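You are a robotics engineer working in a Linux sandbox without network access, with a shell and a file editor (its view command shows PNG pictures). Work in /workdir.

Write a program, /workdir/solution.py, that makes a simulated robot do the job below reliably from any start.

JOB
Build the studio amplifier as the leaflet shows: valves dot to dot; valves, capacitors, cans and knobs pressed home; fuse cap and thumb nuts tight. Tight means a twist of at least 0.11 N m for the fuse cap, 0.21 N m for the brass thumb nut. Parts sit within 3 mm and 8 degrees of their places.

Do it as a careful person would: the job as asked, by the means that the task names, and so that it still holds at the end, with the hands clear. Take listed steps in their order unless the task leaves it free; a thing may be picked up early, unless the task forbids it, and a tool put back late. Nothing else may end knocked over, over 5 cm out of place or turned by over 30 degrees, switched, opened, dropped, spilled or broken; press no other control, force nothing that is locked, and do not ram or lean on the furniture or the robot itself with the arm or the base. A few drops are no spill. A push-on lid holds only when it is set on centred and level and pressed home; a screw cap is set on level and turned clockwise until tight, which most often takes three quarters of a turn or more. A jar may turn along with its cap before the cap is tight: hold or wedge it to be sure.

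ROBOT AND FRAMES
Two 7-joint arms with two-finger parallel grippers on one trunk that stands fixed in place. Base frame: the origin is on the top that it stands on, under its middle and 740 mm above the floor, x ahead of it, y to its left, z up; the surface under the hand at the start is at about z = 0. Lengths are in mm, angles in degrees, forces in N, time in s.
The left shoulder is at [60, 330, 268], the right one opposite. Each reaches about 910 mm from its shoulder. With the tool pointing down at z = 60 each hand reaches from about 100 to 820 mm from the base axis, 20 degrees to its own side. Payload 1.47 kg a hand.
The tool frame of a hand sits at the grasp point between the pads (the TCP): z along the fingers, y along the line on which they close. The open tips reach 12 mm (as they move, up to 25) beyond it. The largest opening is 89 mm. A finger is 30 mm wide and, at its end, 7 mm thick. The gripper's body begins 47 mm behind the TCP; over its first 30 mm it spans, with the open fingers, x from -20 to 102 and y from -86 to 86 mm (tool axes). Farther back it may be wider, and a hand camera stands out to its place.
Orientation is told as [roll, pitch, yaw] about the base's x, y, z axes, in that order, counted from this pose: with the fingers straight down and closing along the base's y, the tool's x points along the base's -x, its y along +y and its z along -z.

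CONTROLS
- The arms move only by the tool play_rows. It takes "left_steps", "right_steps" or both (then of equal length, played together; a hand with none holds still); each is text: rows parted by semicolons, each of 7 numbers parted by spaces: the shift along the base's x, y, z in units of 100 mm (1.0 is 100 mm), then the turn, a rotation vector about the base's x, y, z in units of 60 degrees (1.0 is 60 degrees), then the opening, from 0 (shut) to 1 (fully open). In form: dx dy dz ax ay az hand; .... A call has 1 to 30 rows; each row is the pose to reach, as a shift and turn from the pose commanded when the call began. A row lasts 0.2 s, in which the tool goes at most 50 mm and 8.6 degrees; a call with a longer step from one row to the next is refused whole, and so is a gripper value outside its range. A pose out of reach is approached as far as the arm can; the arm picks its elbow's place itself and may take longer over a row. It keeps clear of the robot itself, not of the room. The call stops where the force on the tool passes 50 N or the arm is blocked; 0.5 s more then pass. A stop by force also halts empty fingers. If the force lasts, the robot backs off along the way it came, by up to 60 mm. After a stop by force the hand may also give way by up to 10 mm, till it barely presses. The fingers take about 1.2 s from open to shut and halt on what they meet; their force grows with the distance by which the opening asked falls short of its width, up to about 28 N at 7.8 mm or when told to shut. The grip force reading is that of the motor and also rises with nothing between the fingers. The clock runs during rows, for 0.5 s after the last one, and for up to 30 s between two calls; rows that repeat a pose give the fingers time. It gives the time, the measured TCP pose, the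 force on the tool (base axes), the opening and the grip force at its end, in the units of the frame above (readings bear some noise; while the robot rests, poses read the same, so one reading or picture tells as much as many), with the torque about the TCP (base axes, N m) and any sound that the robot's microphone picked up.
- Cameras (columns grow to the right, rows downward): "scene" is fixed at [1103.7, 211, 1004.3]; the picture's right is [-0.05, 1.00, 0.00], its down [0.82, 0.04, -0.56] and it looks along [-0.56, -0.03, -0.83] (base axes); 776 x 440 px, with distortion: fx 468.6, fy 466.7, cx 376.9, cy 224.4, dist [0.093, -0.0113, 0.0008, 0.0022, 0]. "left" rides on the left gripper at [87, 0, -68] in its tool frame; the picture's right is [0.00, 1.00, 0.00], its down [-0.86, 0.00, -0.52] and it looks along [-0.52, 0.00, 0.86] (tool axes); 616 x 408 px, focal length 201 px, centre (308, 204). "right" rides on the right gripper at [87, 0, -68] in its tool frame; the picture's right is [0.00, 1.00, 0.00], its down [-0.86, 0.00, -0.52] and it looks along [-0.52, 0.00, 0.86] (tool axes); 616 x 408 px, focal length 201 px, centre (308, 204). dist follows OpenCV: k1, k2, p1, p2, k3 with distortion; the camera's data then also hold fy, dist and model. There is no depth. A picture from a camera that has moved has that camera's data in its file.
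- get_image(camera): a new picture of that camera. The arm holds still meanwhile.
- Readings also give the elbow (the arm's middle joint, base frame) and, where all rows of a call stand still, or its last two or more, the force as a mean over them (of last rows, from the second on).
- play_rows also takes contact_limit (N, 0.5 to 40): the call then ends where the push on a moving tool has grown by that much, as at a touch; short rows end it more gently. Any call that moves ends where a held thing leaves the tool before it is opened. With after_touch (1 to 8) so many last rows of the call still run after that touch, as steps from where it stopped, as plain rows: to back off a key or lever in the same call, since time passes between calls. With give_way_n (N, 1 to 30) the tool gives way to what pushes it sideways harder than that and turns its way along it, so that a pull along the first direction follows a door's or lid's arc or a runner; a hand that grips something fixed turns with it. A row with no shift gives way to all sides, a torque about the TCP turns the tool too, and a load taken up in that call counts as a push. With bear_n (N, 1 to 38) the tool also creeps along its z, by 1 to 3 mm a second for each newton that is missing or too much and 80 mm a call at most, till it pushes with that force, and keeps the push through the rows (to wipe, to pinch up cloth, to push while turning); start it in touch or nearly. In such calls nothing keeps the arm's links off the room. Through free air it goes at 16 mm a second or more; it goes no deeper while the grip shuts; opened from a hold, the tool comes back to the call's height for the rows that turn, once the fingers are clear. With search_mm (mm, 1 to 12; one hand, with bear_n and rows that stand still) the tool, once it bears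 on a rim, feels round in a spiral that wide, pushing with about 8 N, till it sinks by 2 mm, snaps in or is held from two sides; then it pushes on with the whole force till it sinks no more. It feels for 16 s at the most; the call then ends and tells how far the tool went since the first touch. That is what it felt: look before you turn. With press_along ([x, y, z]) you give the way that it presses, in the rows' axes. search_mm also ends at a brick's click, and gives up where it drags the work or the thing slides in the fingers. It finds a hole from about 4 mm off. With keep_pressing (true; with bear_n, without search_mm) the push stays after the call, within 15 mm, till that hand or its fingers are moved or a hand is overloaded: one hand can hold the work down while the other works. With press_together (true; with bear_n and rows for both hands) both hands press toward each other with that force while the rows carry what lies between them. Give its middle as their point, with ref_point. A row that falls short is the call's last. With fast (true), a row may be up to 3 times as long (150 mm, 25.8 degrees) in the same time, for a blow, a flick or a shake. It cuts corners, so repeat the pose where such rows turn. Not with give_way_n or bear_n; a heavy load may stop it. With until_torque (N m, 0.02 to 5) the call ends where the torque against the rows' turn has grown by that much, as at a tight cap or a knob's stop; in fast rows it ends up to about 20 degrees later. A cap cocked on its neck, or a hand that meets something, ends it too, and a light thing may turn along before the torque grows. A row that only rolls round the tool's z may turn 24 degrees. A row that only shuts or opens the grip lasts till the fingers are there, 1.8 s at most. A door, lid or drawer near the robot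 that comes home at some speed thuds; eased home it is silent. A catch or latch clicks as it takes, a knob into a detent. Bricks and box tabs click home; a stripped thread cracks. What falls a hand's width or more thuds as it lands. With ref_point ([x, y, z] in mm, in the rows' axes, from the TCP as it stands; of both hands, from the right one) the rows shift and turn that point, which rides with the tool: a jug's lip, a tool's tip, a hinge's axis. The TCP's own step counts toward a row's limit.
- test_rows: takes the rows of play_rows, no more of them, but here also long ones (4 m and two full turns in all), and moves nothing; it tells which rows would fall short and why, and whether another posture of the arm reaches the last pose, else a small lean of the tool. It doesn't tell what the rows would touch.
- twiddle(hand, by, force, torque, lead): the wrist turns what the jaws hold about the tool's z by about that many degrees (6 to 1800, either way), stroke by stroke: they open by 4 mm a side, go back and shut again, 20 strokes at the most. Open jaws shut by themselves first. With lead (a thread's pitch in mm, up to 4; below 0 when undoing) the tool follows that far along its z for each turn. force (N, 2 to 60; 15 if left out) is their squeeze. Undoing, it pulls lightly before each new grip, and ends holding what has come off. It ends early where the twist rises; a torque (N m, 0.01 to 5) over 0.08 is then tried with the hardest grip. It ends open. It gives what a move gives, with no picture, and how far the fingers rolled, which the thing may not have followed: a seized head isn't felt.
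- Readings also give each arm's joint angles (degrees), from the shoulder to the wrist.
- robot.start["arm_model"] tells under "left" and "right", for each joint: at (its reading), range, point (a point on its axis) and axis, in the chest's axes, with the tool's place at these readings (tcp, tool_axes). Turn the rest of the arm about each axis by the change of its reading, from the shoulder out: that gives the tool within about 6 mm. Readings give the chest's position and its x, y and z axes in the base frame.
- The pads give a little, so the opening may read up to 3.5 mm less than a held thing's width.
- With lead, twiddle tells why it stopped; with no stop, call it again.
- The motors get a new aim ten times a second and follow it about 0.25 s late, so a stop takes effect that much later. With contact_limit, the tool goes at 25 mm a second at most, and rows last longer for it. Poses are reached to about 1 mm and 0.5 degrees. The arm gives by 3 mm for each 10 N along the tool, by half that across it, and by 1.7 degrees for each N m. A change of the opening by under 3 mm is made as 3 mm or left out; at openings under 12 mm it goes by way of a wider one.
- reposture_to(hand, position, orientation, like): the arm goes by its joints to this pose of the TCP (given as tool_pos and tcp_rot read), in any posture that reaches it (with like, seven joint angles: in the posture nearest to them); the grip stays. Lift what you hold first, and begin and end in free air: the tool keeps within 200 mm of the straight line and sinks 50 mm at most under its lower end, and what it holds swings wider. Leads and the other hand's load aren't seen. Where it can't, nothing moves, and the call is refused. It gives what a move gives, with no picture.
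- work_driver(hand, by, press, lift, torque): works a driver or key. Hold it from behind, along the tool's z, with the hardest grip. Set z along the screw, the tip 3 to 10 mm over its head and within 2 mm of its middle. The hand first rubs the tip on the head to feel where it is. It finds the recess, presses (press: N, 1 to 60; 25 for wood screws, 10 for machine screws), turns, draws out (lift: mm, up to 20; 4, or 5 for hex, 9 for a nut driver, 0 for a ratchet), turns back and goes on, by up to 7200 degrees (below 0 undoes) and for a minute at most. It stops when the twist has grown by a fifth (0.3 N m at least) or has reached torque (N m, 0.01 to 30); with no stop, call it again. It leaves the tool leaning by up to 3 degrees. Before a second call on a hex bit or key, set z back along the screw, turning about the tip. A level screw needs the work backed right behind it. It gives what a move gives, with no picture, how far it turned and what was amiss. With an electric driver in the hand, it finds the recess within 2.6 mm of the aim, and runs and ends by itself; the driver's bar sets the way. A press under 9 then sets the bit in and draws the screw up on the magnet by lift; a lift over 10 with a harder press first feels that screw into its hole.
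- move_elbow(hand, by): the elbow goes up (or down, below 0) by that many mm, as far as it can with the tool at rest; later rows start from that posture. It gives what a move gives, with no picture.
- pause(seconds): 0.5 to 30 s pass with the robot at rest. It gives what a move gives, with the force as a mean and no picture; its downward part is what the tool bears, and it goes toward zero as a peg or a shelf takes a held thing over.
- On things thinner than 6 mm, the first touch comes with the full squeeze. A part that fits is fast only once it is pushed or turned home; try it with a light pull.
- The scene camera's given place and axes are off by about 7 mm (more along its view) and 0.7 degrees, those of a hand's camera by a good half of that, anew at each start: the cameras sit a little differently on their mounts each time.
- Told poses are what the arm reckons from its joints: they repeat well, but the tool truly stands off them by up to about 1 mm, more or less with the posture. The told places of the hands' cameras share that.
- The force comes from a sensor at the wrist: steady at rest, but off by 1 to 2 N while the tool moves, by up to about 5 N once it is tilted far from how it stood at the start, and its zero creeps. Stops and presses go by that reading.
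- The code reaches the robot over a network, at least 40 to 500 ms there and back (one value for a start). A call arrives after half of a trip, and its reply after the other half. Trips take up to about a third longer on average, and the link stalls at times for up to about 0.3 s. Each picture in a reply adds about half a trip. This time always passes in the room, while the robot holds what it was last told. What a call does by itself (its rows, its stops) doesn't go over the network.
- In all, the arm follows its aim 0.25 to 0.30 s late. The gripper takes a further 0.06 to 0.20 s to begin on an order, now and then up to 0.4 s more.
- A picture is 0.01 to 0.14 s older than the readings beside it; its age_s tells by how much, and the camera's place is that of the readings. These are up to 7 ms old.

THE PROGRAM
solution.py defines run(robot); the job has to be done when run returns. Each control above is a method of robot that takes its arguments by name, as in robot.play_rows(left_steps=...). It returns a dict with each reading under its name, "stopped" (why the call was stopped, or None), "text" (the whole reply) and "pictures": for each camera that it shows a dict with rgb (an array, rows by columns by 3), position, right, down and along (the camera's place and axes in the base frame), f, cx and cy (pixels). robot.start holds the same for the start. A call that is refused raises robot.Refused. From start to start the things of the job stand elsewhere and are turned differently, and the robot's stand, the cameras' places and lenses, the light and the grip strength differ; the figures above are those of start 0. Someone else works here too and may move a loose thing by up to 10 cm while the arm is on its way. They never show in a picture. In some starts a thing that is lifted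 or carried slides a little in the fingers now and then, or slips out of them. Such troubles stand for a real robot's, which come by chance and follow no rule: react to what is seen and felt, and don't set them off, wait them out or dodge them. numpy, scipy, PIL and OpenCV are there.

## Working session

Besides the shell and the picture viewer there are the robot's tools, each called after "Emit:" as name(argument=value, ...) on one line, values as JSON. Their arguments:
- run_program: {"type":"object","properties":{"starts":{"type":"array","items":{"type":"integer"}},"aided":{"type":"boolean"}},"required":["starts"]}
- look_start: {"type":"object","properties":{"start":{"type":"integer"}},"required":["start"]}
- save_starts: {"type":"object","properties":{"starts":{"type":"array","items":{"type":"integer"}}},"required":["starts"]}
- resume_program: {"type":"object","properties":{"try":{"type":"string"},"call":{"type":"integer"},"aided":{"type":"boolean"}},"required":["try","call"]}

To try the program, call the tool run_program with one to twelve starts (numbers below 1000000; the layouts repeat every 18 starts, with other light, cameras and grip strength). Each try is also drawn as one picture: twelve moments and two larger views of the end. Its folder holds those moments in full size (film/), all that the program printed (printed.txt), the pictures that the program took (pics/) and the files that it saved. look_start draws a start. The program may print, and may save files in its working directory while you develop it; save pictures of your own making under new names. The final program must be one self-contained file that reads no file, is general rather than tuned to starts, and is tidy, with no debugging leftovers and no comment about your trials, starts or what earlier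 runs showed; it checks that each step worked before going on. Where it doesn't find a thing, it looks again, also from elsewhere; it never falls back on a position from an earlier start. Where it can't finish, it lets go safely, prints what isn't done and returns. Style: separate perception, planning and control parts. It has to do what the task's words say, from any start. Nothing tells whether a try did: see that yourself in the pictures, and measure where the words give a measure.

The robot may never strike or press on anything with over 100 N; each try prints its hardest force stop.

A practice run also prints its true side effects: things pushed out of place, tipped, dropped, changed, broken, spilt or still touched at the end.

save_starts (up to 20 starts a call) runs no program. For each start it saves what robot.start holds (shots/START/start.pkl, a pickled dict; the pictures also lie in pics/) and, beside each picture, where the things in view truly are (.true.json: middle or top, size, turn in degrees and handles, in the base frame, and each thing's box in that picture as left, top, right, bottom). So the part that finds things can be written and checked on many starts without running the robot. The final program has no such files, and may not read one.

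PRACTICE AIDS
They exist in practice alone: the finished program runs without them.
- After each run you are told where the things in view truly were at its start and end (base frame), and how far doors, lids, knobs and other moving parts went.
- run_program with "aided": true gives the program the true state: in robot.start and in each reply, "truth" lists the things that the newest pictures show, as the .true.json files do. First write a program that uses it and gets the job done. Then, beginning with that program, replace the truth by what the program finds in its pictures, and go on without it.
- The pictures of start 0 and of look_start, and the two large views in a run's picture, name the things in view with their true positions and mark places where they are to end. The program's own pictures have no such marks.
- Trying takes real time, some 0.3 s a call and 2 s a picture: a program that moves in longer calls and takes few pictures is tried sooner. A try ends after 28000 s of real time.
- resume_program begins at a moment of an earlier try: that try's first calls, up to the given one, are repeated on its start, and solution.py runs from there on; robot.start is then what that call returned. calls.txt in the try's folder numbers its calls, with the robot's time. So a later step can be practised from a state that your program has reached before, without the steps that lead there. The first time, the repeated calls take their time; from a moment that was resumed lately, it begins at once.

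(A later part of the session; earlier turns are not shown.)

Emit:
run_program(starts=[54,55,56,57,58,59,60,61,62,63,64,65], aided=true)

```text
start 54: the program ran to its end; ended at 1252 s after 754 calls; force stops 0; side effects: none; picture: runs/010_start54/film.png
truly, at the start (base frame, mm): amplifier chassis middle [400.0, 138.0, 92.0], turned 45.0 degrees; cartridge fuse middle [774.0, 350.0, 24.0], turned 37.0 degrees; valve guard middle [615.0, 420.0, 31.0], turned 37.0 degrees; can capacitor middle [251.0, -193.0, 50.0], turned 42.0 degrees; can capacitor middle [155.0, -146.0, 50.0], turned 42.0 degrees; driver valve middle [318.0, -242.0, 40.0], turned -63.0 degrees; driver valve middle [366.0, -188.0, 40.0], turned 150.0 degrees; rectifier valve middle [92.0, 63.0, 54.0], turned 133.0 degrees; output valve middle [222.0, -85.0, 65.0], turned 42.0 degrees; output valve middle [73.0, -85.0, 65.0], turned 42.0 degrees; fluted knob middle [677.0, 189.0, 29.0], turned 37.0 degrees; fluted knob middle [725.0, 225.0, 29.0], turned 37.0 degrees; fluted knob middle [772.0, 261.0, 29.0], turned 37.0 degrees; shield can middle [613.0, 323.0, 57.0], turned 37.0 degrees; shield can middle [693.0, 383.0, 57.0], turned 37.0 degrees; fuse cap middle [820.0, 298.0, 33.0], turned 37.0 degrees
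truly, at the end (base frame, mm): amplifier chassis middle [400.0, 138.0, 92.0], turned 45.0 degrees; valve guard middle [400.0, 139.0, 160.0], turned 45.0 degrees; can capacitor middle [375.0, 210.0, 80.0], turned 45.0 degrees; can capacitor middle [336.0, 171.0, 80.0], turned 45.0 degrees; rectifier valve middle [356.0, 94.0, 90.0], turned 45.0 degrees; output valve middle [443.0, 181.0, 95.0], turned 45.0 degrees; output valve middle [400.0, 138.0, 95.0], turned 45.0 degrees; fluted knob middle [442.0, 84.0, 62.0], turned 44.0 degrees; fluted knob middle [510.0, 152.0, 62.0], turned 51.0 degrees; fluted knob middle [476.0, 118.0, 62.0], turned 44.0 degrees; shield can middle [398.0, 40.0, 87.0], turned 46.0 degrees; shield can middle [352.0, -6.0, 87.0], turned 45.0 degrees; fuse cap middle [547.0, 189.0, 81.0], turned 117.0 degrees; brass thumb nut middle [329.0, 67.0, 178.0], turned 171.0 degrees; brass thumb nut middle [470.0, 209.0, 178.0], turned -129.0 degrees; amplifier leaflet middle [449.0, 616.0, 133.0], turned 37.0 degrees
Setback: the fingers missed the knob.
The amplifier is built.

start 55: the program ran to its end; ended at 1269 s after 746 calls; force stops 0; side effects: none; picture: runs/010_start55/film.png
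truly, at the start (base frame, mm): amplifier chassis middle [414.0, 121.0, 92.0], turned 51.0 degrees; cartridge fuse middle [784.0, 372.0, 24.0], turned 37.0 degrees; valve guard middle [624.0, 442.0, 31.0], turned 37.0 degrees; can capacitor middle [409.0, -207.0, 16.0], turned -133.0 degrees; can capacitor middle [175.0, -146.0, 50.0], turned 44.0 degrees; driver valve middle [327.0, -232.0, 40.0], turned 72.0 degrees; driver valve middle [279.0, -269.0, 40.0], turned 30.0 degrees; rectifier valve middle [156.0, 132.0, 54.0], turned -87.0 degrees; output valve middle [239.0, -83.0, 65.0], turned 44.0 degrees; output valve middle [90.0, -89.0, 65.0], turned 44.0 degrees; fluted knob middle [686.0, 211.0, 29.0], turned 37.0 degrees; fluted knob middle [734.0, 247.0, 29.0], turned 37.0 degrees; fluted knob middle [782.0, 283.0, 29.0], turned 37.0 degrees; shield can middle [623.0, 345.0, 57.0], turned 37.0 degrees; shield can middle [703.0, 405.0, 57.0], turned 37.0 degrees; fuse cap middle [830.0, 319.0, 33.0], turned 37.0 degrees
truly, at the end (base frame, mm): amplifier chassis middle [414.0, 121.0, 92.0], turned 51.0 degrees; valve guard middle [414.0, 121.0, 160.0], turned 51.0 degrees; can capacitor middle [382.0, 190.0, 80.0], turned 51.0 degrees; can capacitor middle [347.0, 146.0, 80.0], turned 51.0 degrees; rectifier valve middle [374.0, 72.0, 90.0], turned 51.0 degrees; output valve middle [452.0, 168.0, 95.0], turned 51.0 degrees; output valve middle [414.0, 120.0, 95.0], turned 51.0 degrees; fluted knob middle [461.0, 72.0, 62.0], turned 49.0 degrees; fluted knob middle [522.0, 146.0, 62.0], turned 49.0 degrees; fluted knob middle [492.0, 109.0, 62.0], turned 49.0 degrees; shield can middle [422.0, 24.0, 87.0], turned 50.0 degrees; shield can middle [381.0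, -27.0, 87.0], turned 50.0 degrees; fuse cap middle [555.0, 187.0, 81.0], turned 107.0 degrees; brass thumb nut middle [477.0, 198.0, 178.0], turned -136.0 degrees; brass thumb nut middle [351.0, 43.0, 178.0], turned 156.0 degrees; amplifier leaflet middle [437.0, 591.0, 133.0], turned 29.0 degrees
Setback: the fingers missed the knob.
The amplifier is built.

start 56: the program ran to its end; ended at 1701 s after 1008 calls; force stops 1, the hardest at 50 N; side effects: none; picture: runs/010_start56/film.png
truly, at the start (base frame, mm): amplifier chassis middle [400.0, 138.0, 92.0], turned 45.0 degrees; cartridge fuse middle [809.0, 255.0, 19.0], turned 51.0 degrees; valve guard middle [590.0, 457.0, 31.0], turned 38.0 degrees; can capacitor middle [279.0, -187.0, 50.0], turned 45.0 degrees; can capacitor middle [180.0, -145.0, 50.0], turned 45.0 degrees; driver valve middle [287.0, -261.0, 40.0], turned 143.0 degrees; driver valve middle [332.0, -217.0, 40.0], turned 90.0 degrees; rectifier valve middle [130.0, 77.0, 54.0], turned -34.0 degrees; output valve middle [244.0, -81.0, 65.0], turned 45.0 degrees; output valve middle [95.0, -88.0, 65.0], turned 45.0 degrees; fluted knob middle [656.0, 226.0, 29.0], turned 38.0 degrees; fluted knob middle [703.0, 263.0, 29.0], turned 38.0 degrees; fluted knob middle [750.0, 300.0, 29.0], turned 38.0 degrees; shield can middle [590.0, 359.0, 57.0], turned 38.0 degrees; shield can middle [669.0, 420.0, 57.0], turned 38.0 degrees; fuse cap middle [798.0, 337.0, 33.0], turned 38.0 degrees
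truly, at the end (base frame, mm): amplifier chassis middle [393.0, 137.0, 92.0], turned 47.0 degrees; valve guard middle [502.0, 257.0, 85.0], turned -171.0 degrees; can capacitor middle [366.0, 208.0, 80.0], turned 47.0 degrees; can capacitor middle [328.0, 167.0, 80.0], turned 47.0 degrees; rectifier valve middle [351.0, 91.0, 90.0], turned 47.0 degrees; output valve middle [435.0, 181.0, 95.0], turned 47.0 degrees; output valve middle [394.0, 136.0, 95.0], turned 47.0 degrees; fluted knob middle [437.0, 85.0, 62.0], turned 45.0 degrees; fluted knob middle [470.0, 120.0, 62.0], turned 44.0 degrees; fluted knob middle [502.0, 155.0, 62.0], turned 47.0 degrees; shield can middle [351.0, -8.0, 87.0], turned 47.0 degrees; shield can middle [395.0, 39.0, 87.0], turned 47.0 degrees; fuse cap middle [538.0, 194.0, 81.0], turned 29.0 degrees; brass thumb nut middle [630.0, 292.0, 28.0], turned 38.0 degrees; brass thumb nut middle [689.0, 338.0, 28.0], turned 38.0 degrees; amplifier parts board middle [659.0, 368.0, 10.0], turned 38.0 degrees
Setback: something is in the capacitor's way.
Setback: the hand was stopped on its way.
Setback: the hand was stopped on its way.
Setback: the output valve does not go home.
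Setback: the output valve does not go home.
Setback: the chassis is not to be seen.
Setback: the chassis is not to be seen.
Setback: the chassis is not to be seen.
Setback: the chassis is not to be seen.
Setback: the valve guard slipped out of the fingers.
time cap

start 57: the program ran to its end; ended at 1701 s after 759 calls; force stops 1, the hardest at 50 N; side effects: amp nut0 is still touched; picture: runs/010_start57/film.png
truly, at the start (base frame, mm): amplifier chassis middle [400.0, 138.0, 92.0], turned 45.0 degrees; cartridge fuse middle [730.0, 402.0, 24.0], turned 54.0 degrees; valve guard middle [557.0, 423.0, 31.0], turned 54.0 degrees; can capacitor middle [322.0, -278.0, 16.0], turned -134.0 degrees; can capacitor middle [177.0, -139.0, 50.0], turned 44.0 degrees; driver valve middle [398.0, -79.0, 14.0], turned -52.0 degrees; driver valve middle [349.0, -204.0, 40.0], turned 14.0 degrees; rectifier valve middle [114.0, 91.0, 54.0], turned 116.0 degrees; output valve middle [242.0, -76.0, 65.0], turned 44.0 degrees; output valve middle [94.0, -80.0, 65.0], turned 44.0 degrees; fluted knob middle [683.0, 219.0, 29.0], turned 54.0 degrees; fluted knob middle [718.0, 268.0, 29.0], turned 54.0 degrees; fluted knob middle [754.0, 316.0, 29.0], turned 54.0 degrees; shield can middle [583.0, 329.0, 57.0], turned 54.0 degrees; shield can middle [642.0, 410.0, 57.0], turned 54.0 degrees; fuse cap middle [789.0, 365.0, 33.0], turned 54.0 degrees
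truly, at the end (base frame, mm): amplifier chassis middle [399.0, 137.0, 92.0], turned 45.0 degrees; valve guard middle [399.0, 137.0, 161.0], turned 45.0 degrees; can capacitor middle [376.0, 210.0, 80.0], turned -135.0 degrees; can capacitor middle [335.0, 169.0, 80.0], turned -135.0 degrees; rectifier valve middle [356.0, 93.0, 90.0], turned 45.0 degrees; output valve middle [443.0, 181.0, 95.0], turned 45.0 degrees; output valve middle [399.0, 137.0, 95.0], turned 45.0 degrees; fluted knob middle [442.0, 83.0, 62.0], turned 41.0 degrees; fluted knob middle [509.0, 151.0, 62.0], turned 44.0 degrees; fluted knob middle [476.0, 117.0, 62.0], turned 43.0 degrees; shield can middle [398.0, 40.0, 87.0], turned 44.0 degrees; shield can middle [352.0, -6.0, 87.0], turned 47.0 degrees; fuse cap middle [546.0, 188.0, 81.0], turned 63.0 degrees; brass thumb nut middle [470.0, 208.0, 178.0], turned 155.0 degrees; brass thumb nut middle [684.0, 336.0, 28.0], turned 54.0 degrees; amplifier parts board middle [647.0, 357.0, 10.0], turned 54.0 degrees
Setback: the capacitor finds no way in.
Setback: the hand was stopped on its way.
time cap

start 58: the program ran to its end; ended at 882 s after 477 calls; force stops 0; side effects: none; picture: runs/010_start58/film.png
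truly, at the start (base frame, mm): amplifier chassis middle [400.0, 138.0, 92.0], turned 45.0 degrees; cartridge fuse middle [708.0, 161.0, 19.0], turned 56.0 degrees; valve guard middle [549.0, 424.0, 31.0], turned 47.0 degrees; can capacitor middle [370.0, -178.0, 16.0], turned 134.0 degrees; can capacitor middle [166.0, -159.0, 50.0], turned 45.0 degrees; driver valve middle [326.0, -76.0, 40.0], turned -146.0 degrees; driver valve middle [443.0, -92.0, 14.0], turned -33.0 degrees; rectifier valve middle [90.0, 69.0, 18.0], turned 47.0 degrees; output valve middle [230.0, -96.0, 65.0], turned 45.0 degrees; fluted knob middle [650.0, 207.0, 29.0], turned 47.0 degrees; fluted knob middle [691.0, 251.0, 29.0], turned 47.0 degrees; fluted knob middle [732.0, 295.0, 29.0], turned 47.0 degrees; shield can middle [565.0, 327.0, 57.0], turned 47.0 degrees; shield can middle [633.0, 401.0, 57.0], turned 47.0 degrees; fuse cap middle [773.0, 339.0, 33.0], turned 47.0 degrees; brass thumb nut middle [614.0, 268.0, 28.0], turned 47.0 degrees
truly, at the end (base frame, mm): amplifier chassis middle [400.0, 138.0, 92.0], turned 45.0 degrees; valve guard middle [549.0, 424.0, 31.0], turned 47.0 degrees; can capacitor middle [375.0, 210.0, 80.0], turned 45.0 degrees; can capacitor middle [336.0, 170.0, 80.0], turned 45.0 degrees; driver valve middle [352.0, -6.0, 76.0], turned 45.0 degrees; driver valve middle [398.0, 40.0, 76.0], turned 45.0 degrees; rectifier valve middle [90.0, 69.0, 18.0], turned 47.0 degrees; output valve middle [230.0, -96.0, 65.0], turned 45.0 degrees; output valve middle [81.0, -103.0, 65.0], turned 45.0 degrees; fluted knob middle [476.0, 118.0, 62.0], turned 44.0 degrees; fluted knob middle [442.0, 84.0, 62.0], turned 45.0 degrees; fluted knob middle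 [510.0, 152.0, 62.0], turned 45.0 degrees; shield can middle [398.0, 40.0, 87.0], turned 43.0 degrees; shield can middle [352.0, -6.0, 87.0], turned 45.0 degrees; fuse cap middle [547.0, 189.0, 81.0], turned 112.0 degrees; brass thumb nut middle [614.0, 268.0, 28.0], turned 47.0 degrees
Setback: the arm falls short.
Setback: the hand was stopped on its way.
Setback: the arm falls short.
Setback: the arm falls short.
Setback: the arm falls short.
Not done: rectifier valve, output valve, output valve, valve guard, thumb nut, thumb nut.

start 59: the program ran to its end; ended at 1637 s after 818 calls; force stops 0; side effects: none; picture: runs/010_start59/film.png
truly, at the start (base frame, mm): amplifier chassis middle [400.0, 138.0, 92.0], turned 45.0 degrees; cartridge fuse middle [735.0, 396.0, 24.0], turned 43.0 degrees; valve guard middle [569.0, 449.0, 31.0], turned 43.0 degrees; can capacitor middle [310.0, -249.0, 16.0], turned -49.0 degrees; can capacitor middle [164.0, -132.0, 50.0], turned 41.0 degrees; driver valve middle [372.0, -182.0, 40.0], turned 51.0 degrees; driver valve middle [316.0, -133.0, 46.0], turned 41.0 degrees; rectifier valve middle [100.0, 80.0, 54.0], turned 77.0 degrees; output valve middle [232.0, -73.0, 65.0], turned 41.0 degrees; output valve middle [84.0, -70.0, 65.0], turned 41.0 degrees; fluted knob middle [655.0, 225.0, 29.0], turned 43.0 degrees; fluted knob middle [699.0, 266.0, 29.0], turned 43.0 degrees; fluted knob middle [743.0, 307.0, 29.0], turned 43.0 degrees; shield can middle [578.0, 352.0, 57.0], turned 43.0 degrees; shield can middle [651.0, 420.0, 57.0], turned 43.0 degrees; fuse cap middle [787.0, 348.0, 33.0], turned 43.0 degrees
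truly, at the end (base frame, mm): amplifier chassis middle [400.0, 138.0, 92.0], turned 45.0 degrees; valve guard middle [573.0, 444.0, 31.0], turned -137.0 degrees; can capacitor middle [376.0, 210.0, 80.0], turned 45.0 degrees; can capacitor middle [336.0, 170.0, 80.0], turned 45.0 degrees; driver valve middle [352.0, -6.0, 76.0], turned 45.0 degrees; driver valve middle [398.0, 40.0, 76.0], turned 45.0 degrees; rectifier valve middle [356.0, 94.0, 90.0], turned 45.0 degrees; output valve middle [443.0, 180.0, 96.0], turned 45.0 degrees; output valve middle [400.0, 138.0, 95.0], turned 45.0 degrees; fluted knob middle [442.0, 84.0, 62.0], turned 45.0 degrees; fluted knob middle [476.0, 118.0, 62.0], turned 46.0 degrees; fluted knob middle [510.0, 152.0, 62.0], turned 44.0 degrees; shield can middle [398.0, 40.0, 87.0], turned 46.0 degrees; shield can middle [352.0, -6.0, 87.0], turned 45.0 degrees; fuse cap middle [547.0, 188.0, 81.0], turned 34.0 degrees; brass thumb nut middle [623.0, 289.0, 28.0], turned 43.0 degrees
Setback: the chassis is not to be seen.
Setback: the chassis is not to be seen.
Setback: the chassis is not to be seen.
Setback: the chassis is not to be seen.
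Setback: the chassis is not to be seen.
Not done: valve guard, thumb nut, thumb nut.

start 60: the program ran to its end; ended at 1702 s after 763 calls; force stops 0; side effects: amp rectifier is still touched; picture: runs/010_start60/film.png
truly, at the start (base frame, mm): amplifier chassis middle [400.0, 138.0, 92.0], turned 45.0 degrees; cartridge fuse middle [771.0, 371.0, 24.0], turned 31.0 degrees; valve guard middle [621.0, 459.0, 31.0], turned 31.0 degrees; can capacitor middle [271.0, -175.0, 50.0], turned 45.0 degrees; can capacitor middle [172.0, -133.0, 50.0], turned 45.0 degrees; driver valve middle [293.0, -300.0, 14.0], turned -133.0 degrees; driver valve middle [334.0, -223.0, 40.0], turned -141.0 degrees; rectifier valve middle [169.0, 140.0, 54.0], turned -173.0 degrees; output valve middle [235.0, -69.0, 65.0], turned 45.0 degrees; output valve middle [87.0, -77.0, 65.0], turned 45.0 degrees; fluted knob middle [656.0, 222.0, 29.0], turned 31.0 degrees; fluted knob middle [708.0, 253.0, 29.0], turned 31.0 degrees; fluted knob middle [760.0, 283.0, 29.0], turned 31.0 degrees; shield can middle [608.0, 362.0, 57.0], turned 31.0 degrees; shield can middle [694.0, 413.0, 57.0], turned 31.0 degrees; fuse cap middle [811.0, 314.0, 33.0], turned 31.0 degrees
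truly, at the end (base frame, mm): amplifier chassis middle [399.0, 138.0, 92.0], turned 45.0 degrees; valve guard middle [621.0, 459.0, 31.0], turned 31.0 degrees; can capacitor middle [336.0, 170.0, 80.0], turned 45.0 degrees; can capacitor middle [375.0, 210.0, 80.0], turned -135.0 degrees; driver valve middle [398.0, 40.0, 76.0], turned 45.0 degrees; driver valve middle [352.0, -6.0, 76.0], turned 45.0 degrees; rectifier valve middle [351.0, 87.0, 253.0], turned 174.0 degrees; output valve middle [235.0, -69.0, 65.0], turned 45.0 degrees; output valve middle [87.0, -77.0, 65.0], turned 45.0 degrees; fluted knob middle [442.0, 84.0, 62.0], turned 44.0 degrees; fluted knob middle [510.0, 152.0, 62.0], turned 44.0 degrees; fluted knob middle [476.0, 118.0, 62.0], turned 42.0 degrees; shield can middle [352.0, -6.0, 87.0], turned 45.0 degrees; shield can middle [398.0, 40.0, 87.0], turned 43.0 degrees; fuse cap middle [546.0, 188.0, 81.0], turned 36.0 degrees; brass thumb nut middle [639.0, 291.0, 28.0], turned 31.0 degrees
Setback: the rectifier valve finds no way in.
Setback: something is in the rectifier valve's way.
Setback: something is in the rectifier valve's way.
Setback: something is in the rectifier valve's way.
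Setback: the rectifier valve finds no way in.
time cap

start 61: the program ran to its end; ended at 1316 s after 712 calls; force stops 0; side effects: none; picture: runs/010_start61/film.png
truly, at the start (base frame, mm): amplifier chassis middle [400.0, 138.0, 92.0], turned 45.0 degrees; cartridge fuse middle [763.0, 399.0, 24.0], turned 40.0 degrees; valve guard middle [600.0, 460.0, 31.0], turned 40.0 degrees; can capacitor middle [303.0, -299.0, 16.0], turned -138.0 degrees; can capacitor middle [182.0, -139.0, 50.0], turned 42.0 degrees; driver valve middle [223.0, -237.0, 46.0], turned 42.0 degrees; driver valve middle [334.0, -136.0, 46.0], turned 42.0 degrees; rectifier valve middle [126.0, 94.0, 54.0], turned -35.0 degrees; output valve middle [249.0, -79.0, 65.0], turned 42.0 degrees; output valve middle [100.0, -78.0, 65.0], turned 42.0 degrees; fluted knob middle [675.0, 233.0, 29.0], turned 40.0 degrees; fluted knob middle [721.0, 271.0, 29.0], turned 40.0 degrees; fluted knob middle [766.0, 310.0, 29.0], turned 40.0 degrees; shield can middle [604.0, 362.0, 57.0], turned 40.0 degrees; shield can middle [680.0, 427.0, 57.0], turned 40.0 degrees; fuse cap middle [812.0, 349.0, 33.0], turned 40.0 degrees
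truly, at the end (base frame, mm): amplifier chassis middle [400.0, 138.0, 92.0], turned 45.0 degrees; valve guard middle [400.0, 138.0, 160.0], turned 45.0 degrees; can capacitor middle [376.0, 210.0, 80.0], turned 45.0 degrees; can capacitor middle [336.0, 170.0, 80.0], turned 45.0 degrees; rectifier valve middle [356.0, 94.0, 90.0], turned 45.0 degrees; output valve middle [444.0, 181.0, 95.0], turned 45.0 degrees; output valve middle [399.0, 138.0, 95.0], turned 45.0 degrees; fluted knob middle [510.0, 152.0, 62.0], turned 46.0 degrees; fluted knob middle [476.0, 118.0, 62.0], turned 41.0 degrees; fluted knob middle [442.0, 84.0, 62.0], turned 41.0 degrees; shield can middle [398.0, 40.0, 87.0], turned 46.0 degrees; shield can middle [352.0, -6.0, 87.0], turned 45.0 degrees; fuse cap middle [547.0, 189.0, 81.0], turned 57.0 degrees; brass thumb nut middle [329.0, 67.0, 178.0], turned 128.0 degrees; brass thumb nut middle [470.0, 208.0, 178.0], turned -178.0 degrees; amplifier leaflet middle [369.0, 606.0, 133.0], turned 48.0 degrees
Setback: the fingers missed the valve guard.
The amplifier is built.

start 62: the program ran to its end; ended at 1461 s after 774 calls; force stops 0; side effects: none; picture: runs/010_start62/film.png
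truly, at the start (base frame, mm): amplifier chassis middle [400.0, 138.0, 92.0], turned 45.0 degrees; cartridge fuse middle [809.0, 272.0, 19.0], turned 89.0 degrees; valve guard middle [584.0, 421.0, 31.0], turned 57.0 degrees; can capacitor middle [279.0, -187.0, 50.0], turned 45.0 degrees; can capacitor middle [180.0, -145.0, 50.0], turned 45.0 degrees; driver valve middle [226.0, -240.0, 46.0], turned 45.0 degrees; driver valve middle [308.0, -251.0, 40.0], turned 23.0 degrees; rectifier valve middle [120.0, 25.0, 54.0], turned -134.0 degrees; output valve middle [244.0, -81.0, 65.0], turned 45.0 degrees; output valve middle [95.0, -88.0, 65.0], turned 45.0 degrees; fluted knob middle [720.0, 224.0, 29.0], turned 57.0 degrees; fluted knob middle [753.0, 274.0, 29.0], turned 57.0 degrees; fluted knob middle [786.0, 324.0, 29.0], turned 57.0 degrees; shield can middle [615.0, 328.0, 57.0], turned 57.0 degrees; shield can middle [670.0, 412.0, 57.0], turned 57.0 degrees; fuse cap middle [819.0, 375.0, 33.0], turned 57.0 degrees
truly, at the end (base frame, mm): amplifier chassis middle [400.0, 138.0, 92.0], turned 45.0 degrees; valve guard middle [400.0, 138.0, 160.0], turned 45.0 degrees; can capacitor middle [375.0, 210.0, 80.0], turned -135.0 degrees; can capacitor middle [336.0, 170.0, 80.0], turned -135.0 degrees; rectifier valve middle [355.0, 94.0, 90.0], turned 45.0 degrees; output valve middle [443.0, 181.0, 95.0], turned 45.0 degrees; output valve middle [400.0, 138.0, 95.0], turned 45.0 degrees; fluted knob middle [476.0, 118.0, 62.0], turned 40.0 degrees; fluted knob middle [510.0, 152.0, 62.0], turned 44.0 degrees; fluted knob middle [442.0, 84.0, 62.0], turned 46.0 degrees; shield can middle [398.0, 40.0, 87.0], turned 45.0 degrees; shield can middle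 [352.0, -6.0, 87.0], turned 44.0 degrees; fuse cap middle [547.0, 189.0, 81.0], turned 117.0 degrees; brass thumb nut middle [470.0, 208.0, 178.0], turned 89.0 degrees; brass thumb nut middle [329.0, 67.0, 178.0], turned 88.0 degrees; amplifier leaflet middle [369.0, 556.0, 133.0], turned 50.0 degrees
Setback: the fingers missed the knob.
The amplifier is built.

start 63: the program ran to its end; ended at 1701 s after 1032 calls; force stops 0; side effects: amp fuse cap on the floor; picture: runs/010_start63/film.png
truly, at the start (base frame, mm): amplifier chassis middle [400.0, 138.0, 92.0], turned 45.0 degrees; cartridge fuse middle [779.0, 384.0, 24.0], turned 44.0 degrees; valve guard middle [613.0, 435.0, 31.0], turned 44.0 degrees; can capacitor middle [300.0, -266.0, 16.0], turned 115.0 degrees; can capacitor middle [175.0, -131.0, 50.0], turned 42.0 degrees; driver valve middle [347.0, -202.0, 40.0], turned -14.0 degrees; driver valve middle [387.0, -153.0, 40.0], turned -135.0 degrees; rectifier valve middle [151.0, 104.0, 54.0], turned 70.0 degrees; output valve middle [242.0, -71.0, 65.0], turned 42.0 degrees; output valve middle [93.0, -71.0, 65.0], turned 42.0 degrees; fluted knob middle [701.0, 212.0, 29.0], turned 44.0 degrees; fluted knob middle [744.0, 254.0, 29.0], turned 44.0 degrees; fluted knob middle [788.0, 295.0, 29.0], turned 44.0 degrees; shield can middle [622.0, 338.0, 57.0], turned 44.0 degrees; shield can middle [695.0, 407.0, 57.0], turned 44.0 degrees; fuse cap middle [831.0, 337.0, 33.0], turned 44.0 degrees
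truly, at the end (base frame, mm): amplifier chassis middle [400.0, 138.0, 92.0], turned 45.0 degrees; cartridge fuse middle [677.0, 281.0, 54.0], turned 43.0 degrees; valve guard middle [613.0, 435.0, 31.0], turned 44.0 degrees; can capacitor middle [300.0, -266.0, 16.0], turned 115.0 degrees; can capacitor middle [175.0, -131.0, 50.0], turned 42.0 degrees; driver valve middle [347.0, -202.0, 40.0], turned -14.0 degrees; driver valve middle [387.0, -153.0, 40.0], turned -135.0 degrees; rectifier valve middle [151.0, 104.0, 54.0], turned 70.0 degrees; output valve middle [242.0, -71.0, 65.0], turned 42.0 degrees; output valve middle [93.0, -71.0, 65.0], turned 42.0 degrees; fluted knob middle [698.0, 224.0, 29.0], turned 70.0 degrees; fluted knob middle [518.0, 84.0, 9.0], turned 91.0 degrees; fluted knob middle [767.0, 228.0, 29.0], turned 57.0 degrees; shield can middle [614.0, 332.0, 57.0], turned 50.0 degrees; shield can middle [678.0, 348.0, 57.0], turned 45.0 degrees; brass thumb nut middle [668.0, 275.0, 28.0], turned 44.0 degrees
Setback: the knob slipped out of the fingers.
Setback: the thumb nut slipped out of the fingers.
Setback: the fuse cap slipped out of the fingers.
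Setback: the shield can slipped out of the fingers.
Setback: the fuse slipped out of the fingers.
Again: the fingers missed the fuse.
Setback: the knob slipped out of the fingers.
time cap

start 64: the program ran to its end; ended at 1707 s after 821 calls; force stops 0; side effects: amp knob1 on the floor; picture: runs/010_start64/film.png
truly, at the start (base frame, mm): amplifier chassis middle [400.0, 138.0, 92.0], turned 45.0 degrees; cartridge fuse middle [755.0, 369.0, 24.0], turned 33.0 degrees; valve guard middle [602.0, 451.0, 31.0], turned 33.0 degrees; can capacitor middle [268.0, -11.0, 37.0], turned -68.0 degrees; can capacitor middle [168.0, -153.0, 50.0], turned 47.0 degrees; driver valve middle [330.0, -231.0, 40.0], turned 142.0 degrees; driver valve middle [358.0, -190.0, 40.0], turned 49.0 degrees; rectifier valve middle [121.0, 87.0, 54.0], turned -113.0 degrees; output valve middle [230.0, -88.0, 65.0], turned 47.0 degrees; output valve middle [81.0, -99.0, 65.0], turned 47.0 degrees; fluted knob middle [645.0, 216.0, 29.0], turned 33.0 degrees; fluted knob middle [696.0, 248.0, 29.0], turned 33.0 degrees; fluted knob middle [747.0, 280.0, 29.0], turned 33.0 degrees; shield can middle [593.0, 354.0, 57.0], turned 33.0 degrees; shield can middle [677.0, 408.0, 57.0], turned 33.0 degrees; fuse cap middle [797.0, 313.0, 33.0], turned 33.0 degrees
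truly, at the end (base frame, mm): amplifier chassis middle [400.0, 138.0, 92.0], turned 45.0 degrees; cartridge fuse middle [755.0, 369.0, 24.0], turned 33.0 degrees; valve guard middle [602.0, 451.0, 31.0], turned 33.0 degrees; can capacitor middle [268.0, -11.0, 37.0], turned -68.0 degrees; can capacitor middle [168.0, -153.0, 50.0], turned 47.0 degrees; driver valve middle [303.0, -284.0, 15.0], turned 145.0 degrees; driver valve middle [350.0, -219.0, 15.0], turned -96.0 degrees; rectifier valve middle [121.0, 87.0, 54.0], turned -113.0 degrees; output valve middle [230.0, -88.0, 65.0], turned 47.0 degrees; output valve middle [81.0, -99.0, 65.0], turned 47.0 degrees; fluted knob middle [645.0, 216.0, 29.0], turned 33.0 degrees; fluted knob middle [616.0, -49.0, -731.0], turned 1.0 degrees; fluted knob middle [722.0, 266.0, 29.0], turned 37.0 degrees; shield can middle [593.0, 354.0, 57.0], turned 33.0 degrees; shield can middle [677.0, 408.0, 57.0], turned 33.0 degrees; fuse cap middle [593.0, 212.0, 13.0], turned -107.0 degrees
Setback: the thumb nut slipped out of the fingers.
Setback: the knob slipped out of the fingers.
Setback: the driver valve slipped out of the fingers.
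Again: the driver valve was not where it had been seen.
Setback: the fuse cap slipped out of the fingers.
time cap

start 65: the program ran to its end; ended at 1700 s after 884 calls; force stops 0; side effects: amp knob1 on the floor; picture: runs/010_start65/film.png
truly, at the start (base frame, mm): amplifier chassis middle [400.0, 138.0, 92.0], turned 45.0 degrees; cartridge fuse middle [746.0, 358.0, 24.0], turned 41.0 degrees; valve guard middle [582.0, 417.0, 31.0], turned 41.0 degrees; can capacitor middle [279.0, -187.0, 50.0], turned 45.0 degrees; can capacitor middle [180.0, -145.0, 50.0], turned 45.0 degrees; driver valve middle [226.0, -240.0, 46.0], turned 45.0 degrees; driver valve middle [332.0, -134.0, 46.0], turned 45.0 degrees; rectifier valve middle [123.0, 81.0, 54.0], turned -143.0 degrees; output valve middle [244.0, -81.0, 65.0], turned 45.0 degrees; output valve middle [358.0, -202.0, 59.0], turned -146.0 degrees; fluted knob middle [659.0, 190.0, 29.0], turned 41.0 degrees; fluted knob middle [705.0, 230.0, 29.0], turned 41.0 degrees; fluted knob middle [750.0, 269.0, 29.0], turned 41.0 degrees; shield can middle [587.0, 320.0, 57.0], turned 41.0 degrees; shield can middle [663.0, 385.0, 57.0], turned 41.0 degrees; fuse cap middle [795.0, 308.0, 33.0], turned 41.0 degrees
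truly, at the end (base frame, mm): amplifier chassis middle [400.0, 138.0, 92.0], turned 45.0 degrees; cartridge fuse middle [494.0, 351.0, 25.0], turned -171.0 degrees; valve guard middle [530.0, 404.0, 46.0], turned 38.0 degrees; can capacitor middle [279.0, -187.0, 50.0], turned 45.0 degrees; can capacitor middle [180.0, -145.0, 50.0], turned 45.0 degrees; driver valve middle [106.0, -115.0, 60.0], turned 61.0 degrees; driver valve middle [332.0, -134.0, 46.0], turned 45.0 degrees; rectifier valve middle [123.0, 81.0, 54.0], turned -143.0 degrees; output valve middle [244.0, -81.0, 65.0], turned 45.0 degrees; output valve middle [358.0, -202.0, 59.0], turned -146.0 degrees; fluted knob middle [659.0, 190.0, 29.0], turned 41.0 degrees; fluted knob middle [750.0, 269.0, 29.0], turned 41.0 degrees; shield can middle [587.0, 319.0, 57.0], turned 41.0 degrees; shield can middle [663.0, 385.0, 57.0], turned 41.0 degrees; fuse cap middle [795.0, 308.0, 33.0], turned 41.0 degrees; brass thumb nut middle [630.0, 255.0, 28.0], turned 41.0 degrees
Setback: the valve guard slipped out of the fingers.
Setback: the fuse slipped out of the fingers.
Again: something is in the fuse's way.
Setback: the fuse slipped out of the fingers.
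Setback: the knob slipped out of the fingers.
time cap
```

```bash
cd /workdir; cat lg.sh; grep -nE "^(STEP|!!|RECOVER|GRASP|LINEUP|LOAD|CHASSIS|STOCK)" runs/010_start56/log.txt | sed -n '28,200p' | cut -c1-170
```

```text
#!/bin/bash
# lg.sh RUN FROMPATTERN NLINES : log without travel and pictures
grep -v ' fast p\|^  pic' runs/$1/log.txt | grep -A${3:-40} -m${4:-1} -- "$2" | sed -e 's/  */ /g; s/\[ /[/g; s/ \]/]/g; s/\. / /g; s/\.\]/]/g; s/, /,/g; s/-0\.0\([],]\)/0\1/g; s/0\.0\([],]\)/0\1/g; s/stopped in row/row/; s/the [a-z]* tool went since the first touch/went/; s/it sank and bears again,or is held from two sides/SANK/; s/the torque grew by the amount asked/TORQUE/' | cut -c1-${5:-190}
189:GRASP fuse left spin-20 pitch10 cost3.4 open24 socket
199:LOAD fuse True 0.53 slid0 e[-0.3 -1.4 -0.1] yaw166.8 tilt0.5/0 mark - in tool [-5.7  0.3 49.3] [ 10.3  -0.1 -56.1]
200:LINEUP True 0.82 n182 e[-0.9 -1.8] yaw-0.20
203:LOAD fuse True 0.54 slid0 e[ 0.  -0.9 -0.4] yaw166.9 tilt0.7/1 mark - in tool [-5.4  0.1 49.3] [  9.9  -0.  -56.1]
204:LINEUP True 0.57 n196 e[-1.  -1.6] yaw-0.12
210:STEP fuse cap (140, -68) cpu27
211:GRASP fuse cap left spin-80 pitch10 cost3.4 open39 socket
222:LOAD fuse cap True 0.69 slid0 e[ 0.3 -2.  -0.3] yaw179.8 tilt1.0/0 mark - in tool [-3.2  0.  32.4] [ 10.7   0.  -56. ]
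223:LINEUP True 0.72 n568 e[-1.2 -2.3] yaw-0.23
226:LOAD fuse cap True 0.71 slid0 e[ 0.1 -1.3 -0.1] yaw179.7 tilt0.7/1 mark - in tool [-3.7 -0.3 32.4] [ 10.4  -0.  -56. ]
227:LINEUP True 0.61 n390 e[-1.9 -2.3] yaw-0.27
280:STEP capacitor (-22, 68) cpu28
281:GRASP capacitor right spin-240 pitch0 cost0.0 open47 socket
299:LOAD capacitor True 0.62 slid0 e[-0.3 -1.5  0.2] yaw0.5 tilt1.1/1 mark - in tool [-0.4 -0.1 76.1] [  0.5   0.3 -57. ]
300:LINEUP True 0.63 n584 e[-1.2 -1.8] yaw-0.16
303:LOAD capacitor True 0.55 slid0 e[ 0.4 -1.4  0.3] yaw-0.1 tilt0.2/1 mark - in tool [-0.8 -0.2 76.5] [  0.6   0.3 -57. ]
304:LINEUP True 0.46 n529 e[-0.7 -2.1] yaw-0.22
315:STEP capacitor (34, 68) cpu29
316:GRASP capacitor right spin-170 pitch0 cost0.0 open47 socket
334:LOAD capacitor True 0.61 slid1 e[ 0.1 -0.9  1. ] yaw-2.4 tilt0.8/2 mark - in tool [ 2.9  0.7 81.3] [ -0.8   0.  -57. ]
335:LINEUP True 0.72 n507 e[-1.4 -1.2] yaw-0.06
338:LOAD capacitor True 0.57 slid0 e[-0.2 -0.3  0.5] yaw-3.0 tilt0.2/1 mark - in tool [ 2.6  0.5 81.7] [ -0.8   0.  -57. ]
339:LINEUP True 0.63 n295 e[-1.2 -1.5] yaw0.19
349:LOAD capacitor True 0.56 slid0 e[ 0.2 -0.2  1.2] yaw1.1 tilt1.8/3 mark - in tool [ 7.9  0.7 80.4] [ -5.4   0.  -56.7]
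352:!! Setback: something is in the capacitor's way.
353:RECOVER
355:!! Setback: the hand was stopped on its way.
356:RECOVER
359:LOAD capacitor True 0.34 slid1 e[-1.1 -2.6  8.8] yaw2.5 tilt1.6/11 mark - in tool [19.3  0.6 79.9] [-11.2  -0.1 -55.9]
362:LOAD capacitor True 0.39 slid1 e[-1.2 -1.9  5.3] yaw2.7 tilt5.2/13 mark - in tool [23.4  0.1 82.5] [-16.1   0.1 -54.7]
363:LINEUP True 0.68 n185 at[ 207.8 -116.2    0.    44.9    0. ]
366:LOAD capacitor True 0.50 slid1 e[-0.  -0.5  1. ] yaw1.9 tilt8.9/7 mark - in tool [32.4 -0.2 84.4] [-24.7   0.3 -51.4]
367:LINEUP True 0.65 n135 at[ 207.8 -116.3    0.    44.9    0. ]
373:STOCK () []
374:STEP capacitor (34, 68) cpu30
375:GRASP capacitor right spin-40 pitch0 cost0.0 open47 socket
395:LOAD capacitor True 0.62 slid0 e[ 0.3 -0.8  0.4] yaw2.2 tilt0.2/0 mark - in tool [-0.6 -0.5 76.3] [  0.4   0.2 -57. ]
396:LINEUP True 0.67 n552 e[-1.1 -0.9] yaw0.01
399:LOAD capacitor True 0.65 slid0 e[-0.  -0.7  0.3] yaw2.1 tilt0.3/0 mark - in tool [-0.3 -0.6 76.4] [  0.5   0.2 -57. ]
400:LINEUP True 0.68 n547 e[-1.7 -1.2] yaw0.00
403:LOAD capacitor True 0.61 slid0 e[-0.1 -0.6  0.5] yaw2.1 tilt0.4/1 mark - in tool [ 0.2 -0.5 76.4] [  0.3   0.1 -57. ]
404:LINEUP True 0.54 n360 e[-0.6 -0.6] yaw0.11
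414:STEP driver valve (-135, -68) cpu31
423:GRASP driver valve right spin70 pitch0 cost0.8 open43 socket
435:LOAD driver valve True 0.40 slid0 e[-0.7  0.  -0.2] yaw0.9 tilt0.9/0 mark 1.5 in tool [ 0.3 -0.1 65.3] [ -0.8  -0.  -57. ]
436:LINEUP True 0.72 n464 e[-0.5 -0.6] yaw-0.16
439:LOAD driver valve True 0.42 slid0 e[-0.6 -0.4 -0.9] yaw0.6 tilt0.3/1 mark 0.9 in tool [ 0.3  0.3 65.8] [ -0.7  -0.1 -57. ]
440:LINEUP True 0.69 n367 e[-0.1 -1. ] yaw-0.20
451:STEP driver valve (-70, -68) cpu32
460:GRASP driver valve right spin80 pitch0 cost0.4 open43 socket
470:LOAD driver valve True 0.46 slid0 e[-1.2 -0.2 -0. ] yaw0.0 tilt0.1/0 mark 2.4 in tool [-1.4  0.  64.9] [ -0.   -0.1 -57. ]
471:LINEUP True 0.72 n454 e[-0.7 -1. ] yaw-0.14
474:LOAD driver valve True 0.54 slid0 e[ 0.  -0.8 -0.4] yaw-0.2 tilt0.1/0 mark 2.2 in tool [-1.5 -0.1 65. ] [ -0.1   0.  -57. ]
475:LINEUP True 0.72 n301 e[-0.3 -0.8] yaw-0.16
486:STEP shield can (-135, -68) cpu33
487:GRASP shield can left spin-150 pitch0 cost0.1 open58 socket
501:LOAD shield can True 0.78 slid0 e[ 0.2 -0.5  0.5] yaw179.6 tilt0.4/0 mark - in tool [-0.3 -0.4 62.7] [ -0.2  -0.4 -57. ]
502:LINEUP True 0.92 n164 e[-0.1 -0.5] yaw-0.01
505:LOAD shield can True 0.73 slid0 e[ 0.  -1.   0.2] yaw-179.9 tilt0.4/0 mark - in tool [-0.2 -0.3 62.8] [ -0.1  -0.2 -57. ]
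506:LINEUP True 0.90 n145 e[-0.3 -0.8] yaw0.00
518:STEP shield can (-70, -68) cpu33
519:GRASP shield can left spin-190 pitch0 cost0.1 open58 socket
530:LOAD shield can True 0.77 slid0 e[ 0.1 -1.3  0.3] yaw179.4 tilt0.1/0 mark - in tool [-0.3 -0.7 63.2] [ -0.2   0.1 -57. ]
531:LINEUP True 0.70 n419 e[-0.6 -0.7] yaw-0.03
534:LOAD shield can True 0.75 slid0 e[-0.2 -0.9  0.8] yaw179.8 tilt0.2/0 mark - in tool [-0.2 -0.7 63.4] [ -0.3   0.1 -57. ]
535:LINEUP True 0.65 n364 e[-0.5 -0.9] yaw-0.03
547:STEP rectifier valve (-62, 0) cpu34
562:GRASP rectifier valve right spin30 pitch0 cost6.4 open50 socket
575:LOAD rectifier valve True 0.41 slid0 e[-0.5 -1.   0.6] yaw0.3 tilt1.1/0 mark None in tool [ 0.2 -0.3 80.6] [ -0.8   0.  -57. ]
576:LINEUP True 0.70 n395 e[-1.3 -0.8] yaw-0.07
579:LOAD rectifier valve True 0.45 slid0 e[-0.4 -0.8 -0. ] yaw-0.2 tilt0.5/1 mark None in tool [ 0.2 -0.1 81.9] [ -0.4  -0.1 -57. ]
580:LINEUP True 0.67 n206 e[-1.1 -0.6] yaw0.04
593:LOAD rectifier valve True 0.33 slid0 e[-1.  -1.8 -0. ] yaw0.3 tilt2.8/1 mark None in tool [-1.4 -0.7 82.2] [  2.4   0.6 -56.9]
596:!! Setback: the hand was stopped on its way.
597:RECOVER
599:STOCK () []
600:STEP rectifier valve (-62, 0) cpu36
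601:GRASP rectifier valve right spin-200 pitch0 cost6.8 open50 socket
611:LOAD rectifier valve True 0.32 slid0 e[-1.4 -1.  -0.8] yaw-0.2 tilt1.6/1 mark None in tool [ 3.1  0.1 82.6] [ -1.8   0.2 -57. ]
612:LINEUP True 0.61 n412 e[-1.2 -1.1] yaw0.11
615:LOAD rectifier valve True 0.32 slid0 e[-1.1 -1.4 -0.7] yaw0.2 tilt0.3/1 mark None in tool [ 3.1  0.2 83. ] [ -2.    0.1 -57. ]
616:LINEUP True 0.45 n364 e[-0.3 -1.2] yaw0.11
627:STEP output valve (62, 0) cpu36
636:GRASP output valve right spin30 pitch0 cost5.4 open59 socket
648:LOAD output valve True 0.30 slid0 e[-0.1 -0.7 -0.2] yaw0.7 tilt1.2/2 mark -3.9 in tool [-0.   1.8 83.5] [ -0.3  -1.2 -57. ]
649:LINEUP True 0.65 n367 e[-1.6 -1.3] yaw0.10
652:LOAD output valve True 0.30 slid1 e[ 0.5  1.6 -3.3] yaw2.2 tilt1.1/1 mark None in tool [-1.6  0.4 86.5] [ -0.8  -0.1 -57. ]
653:LINEUP True 0.45 n357 e[-1.1 -1. ] yaw0.05
663:LOAD output valve True 0.32 slid0 e[ 0.5  1.6 -3.3] yaw3.1 tilt1.0/2 mark None in tool [-1.1  1.3 86.1] [ -1.4  -0.6 -57. ]
667:LOAD output valve True 0.33 slid0 e[ 0.8  2.3 -2.8] yaw-1.5 tilt0.8/2 mark -4.6 in tool [-0.7  0.5 86.4] [ -1.8  -0.1 -57. ]
668:LINEUP True 0.45 n363 e[-1.  -1.1] yaw0.06
678:LOAD output valve True 0.34 slid0 e[-0.7  2.5 -2.8] yaw2.8 tilt1.5/2 mark None in tool [-0.   1.2 85.2] [ -2.3  -0.3 -57. ]
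682:LOAD output valve True 0.35 slid0 e[ 0.3  1.8 -2.2] yaw3.2 tilt2.0/3 mark None in tool [-2.4  0.5 85. ] [ -0.4  -0.2 -57. ]
683:LINEUP True 0.45 n351 e[-0.9 -0.7] yaw0.00
693:LOAD output valve True 0.33 slid0 e[ 0.7  1.9 -3.7] yaw2.8 tilt0.1/2 mark 0.2 in tool [-3.7  0.6 84.6] [  0.1  -0.2 -57. ]
697:LOAD output valve True 0.30 slid0 e[-0.8  2.4 -3.1] yaw2.8 tilt0.3/2 mark None in tool [-3.8  1.2 84.5] [  0.1  -0.4 -57. ]
698:LINEUP True 0.44 n368 e[-0.9 -1.1] yaw0.01
708:LOAD output valve True 0.31 slid1 e[ 0.6  2.  -3.6] yaw2.5 tilt0.9/3 mark -2.5 in tool [-7.3  1.2 83.7] [  2.5  -0.6 -56.9]
722:!! Setback: the output valve does not go home.
723:RECOVER
725:STOCK () []
726:STEP output valve (62, 0) cpu38
727:GRASP output valve right spin-170 pitch0 cost6.0 open59 socket
740:LOAD output valve True 0.23 slid0 e[-0.  -2.2 -0.1] yaw0.6 tilt0.5/3 mark None in tool [-0.7 -0.4 84. ] [  0.3   0.5 -57. ]
741:LINEUP True 0.66 n304 e[-1.4 -0.9] yaw0.20
744:LOAD output valve True 0.23 slid0 e[-0.2 -2.   0.1] yaw0.6 tilt0.4/3 mark None in tool [-0.  -0.  83.6] [ -0.1   0.3 -57. ]
745:LINEUP True 0.63 n129 e[-0.6 -1.1] yaw0.15
763:LOAD output valve True 0.25 slid0 e[-0.4 -3.8 -2.4] yaw0.3 tilt3.5/4 mark None in tool [-1.9 -0.2 83.1] [  0.9   0.1 -57. ]
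777:!! Setback: the output valve does not go home.
778:RECOVER
780:STOCK () []
781:STEP output valve (62, 0) cpu39
782:GRASP output valve right spin-170 pitch0 cost6.0 open59 socket
792:LOAD output valve True 0.35 slid0 e[-0.7 -1.2  0.4] yaw-0.2 tilt1.6/2 mark None in tool [ 2.5 -1.7 83.4] [ -1.1   1.1 -57. ]
793:LINEUP True 0.69 n292 e[-1.1 -1.1] yaw0.23
796:LOAD output valve True 0.35 slid1 e[0.1 1.2 0.2] yaw0.2 tilt3.8/1 mark None in tool [ 1.1 -1.6 83.1] [  2.9   1.  -56.9]
797:LINEUP True 0.66 n128 e[-0.7 -1. ] yaw0.14
810:STEP output valve (0, 0) cpu39
819:GRASP output valve right spin-150 pitch0 cost6.0 open59 socket
832:LOAD output valve True 0.35 slid0 e[-0.4 -0.7  0.5] yaw3.2 tilt0.2/0 mark None in tool [-0.   0.4 83.8] [ -0.3  -0.1 -57. ]
833:LINEUP True 0.71 n312 e[-1.6 -0.9] yaw0.30
836:LOAD output valve True 0.27 slid0 e[-0.2 -0.7  1.2] yaw3.2 tilt0.3/0 mark None in tool [ 0.1  0.5 83.1] [ -0.4  -0.1 -57. ]
837:LINEUP True 0.55 n189 e[-0.7 -1.1] yaw0.26
847:LOAD output valve True 0.31 slid1 e[ 0.   1.4 -0.4] yaw1.4 tilt3.8/0 mark None in tool [-0.   1.  83.5] [  2.1  -0.3 -57. ]
851:LOAD output valve True 0.35 slid0 e[ 0.3  0.7 -0.4] yaw1.0 tilt3.4/7 mark None in tool [ 4.8  1.8 83.2] [ -1.   -0.7 -57. ]
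852:LINEUP True 0.57 n207 e[-0.8 -1.1] yaw0.30
869:STEP valve guard (0, 0) cpu41
870:GRASP valve guard left spin0 pitch0 cost0.1 open70 socket
884:LOAD valve guard True 0.73 slid0 e[-0.1 -2.3 -0.4] yaw0.1 tilt0.6/0 mark - in tool [ 0.2 -0.8 26.7] [ -0.4  -0.  -57. ]
885:LINEUP False 0.00 n0 e[-0.8 -1.1] yaw0.30
928:!! Setback: the chassis is not to be seen.
929:RECOVER
932:LOAD valve guard True 0.77 slid1 e[-0.3 -1.5  0.9] yaw-0.4 tilt0.3/0 mark - in tool [-1.3 -0.  35.6] [  0.1  -0.  -57. ]
935:LOAD valve guard True 0.87 slid0 e[ 1.2 -1.1  0.4] yaw0.4 tilt0.0/0 mark - in tool [-0.5  0.5 35.5] [  0.1  -0.1 -57. ]
936:LINEUP True 0.74 n86 at[ 661.1  365.5    0.  -142.2    0. ]
939:LOAD valve guard True 0.85 slid0 e[ 0.5 -1.2  1.1] yaw-0.5 tilt0.0/0 mark - in tool [-0.8  0.5 35.2] [  0.1  -0.1 -57. ]
940:LINEUP True 0.47 n70 at[ 657.9  365.4    0.  -142.3    0. ]
945:STOCK () []
946:STEP valve guard (0, 0) cpu43
947:GRASP valve guard left spin0 pitch0 cost0.1 open70 socket
959:LOAD valve guard True 0.78 slid0 e[-0.1 -0.8 -0.5] yaw0.1 tilt0.3/0 mark - in tool [ 0.2  0.2 27.3] [ -0.3  -0.1 -57. ]
960:LINEUP False 0.00 n0 e[-0.8 -1.1] yaw0.30
1006:!! Setback: the chassis is not to be seen.
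1007:RECOVER
1010:LOAD valve guard True 0.76 slid1 e[-0.3 -0.8  0.3] yaw-0.2 tilt0.0/0 mark - in tool [-0.4  0.  37.5] [  0.2  -0.1 -57. ]
1013:LOAD valve guard True 0.86 slid0 e[ 1.  -1.   0.3] yaw0.1 tilt0.1/0 mark - in tool [-0.1  0.4 37.6] [  0.2  -0.1 -57. ]
1014:LINEUP True 0.75 n87 at[ 660.9  365.6    0.  -142.2    0. ]
1017:LOAD valve guard True 0.87 slid0 e[ 0.8 -1.4  0.8] yaw-0.3 tilt0.2/0 mark - in tool [-0.3  0.6 37.4] [  0.1  -0.2 -57. ]
1018:LINEUP True 0.47 n71 at[ 658.3  365.6    0.  -142.3    0. ]
1024:STOCK () []
1025:STEP valve guard (0, 0) cpu46
1026:GRASP valve guard left spin-180 pitch0 cost0.1 open70 socket
1038:LOAD valve guard True 0.67 slid0 e[-0.2 -2.   0.1] yaw-0.0 tilt0.2/1 mark - in tool [ 0.4 -0.9 27.3] [ -0.   0. -57.]
1039:LINEUP False 0.21 n35 e[-0.8 -1.1] yaw0.30
1080:!! Setback: the chassis is not to be seen.
1081:RECOVER
1084:LOAD valve guard True 0.70 slid0 e[-1.1 -0.8 -0.3] yaw-0.3 tilt0.2/0 mark - in tool [-0.3  0.1 27.2] [ -0.   0. -57.]
1087:LOAD valve guard True 0.79 slid0 e[ 1.1 -0.9 -0.8] yaw0.1 tilt0.1/0 mark - in tool [-0.1  0.3 27.5] [  0.1  -0.  -57. ]
1088:LINEUP True 0.71 n79 at[ 660.9  365.4    0.  -142.2    0. ]
1091:LOAD valve guard True 0.72 slid0 e[ 1.6 -1.4 -0.6] yaw-0.3 tilt0.1/0 mark - in tool [ 0.2  0.4 27.5] [  0.1  -0.1 -57. ]
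1092:LINEUP True 0.61 n53 at[ 658.4  365.6    0.  -142.3    0. ]
1098:STOCK () []
1099:STEP valve guard (0, 0) cpu48
1100:GRASP valve guard left spin0 pitch0 cost0.1 open70 socket
1113:LOAD valve guard True 0.75 slid0 e[-0.4 -1.8 -0.3] yaw-0.7 tilt0.4/0 mark - in tool [ 0.4 -0.8 26.9] [ -0.2   0.  -57. ]
1114:LINEUP False 0.00 n0 e[-0.8 -1.1] yaw0.30
1155:!! Setback: the chassis is not to be seen.
1156:RECOVER
1159:LOAD valve guard True 0.77 slid1 e[-0.8 -0.8  0.3] yaw-0.5 tilt0.1/0 mark - in tool [-0.1  0.  36.2] [  0.2  -0.  -57. ]
1162:LOAD valve guard True 0.84 slid0 e[ 1.5 -1.6  0. ] yaw-0.1 tilt0.3/0 mark - in tool [ 0.3  0.5 36.7] [  0.1  -0.1 -57. ]
1163:LINEUP True 0.75 n85 at[ 661.1  365.4    0.  -142.2    0. ]
1166:LOAD valve guard True 0.85 slid0 e[ 0.2 -1.7  0.1] yaw-0.1 tilt0.3/0 mark - in tool [-0.1  0.4 36.3] [  0.1  -0.1 -57. ]
1167:LINEUP True 0.56 n58 at[ 658.   365.6    0.  -142.3    0. ]
```

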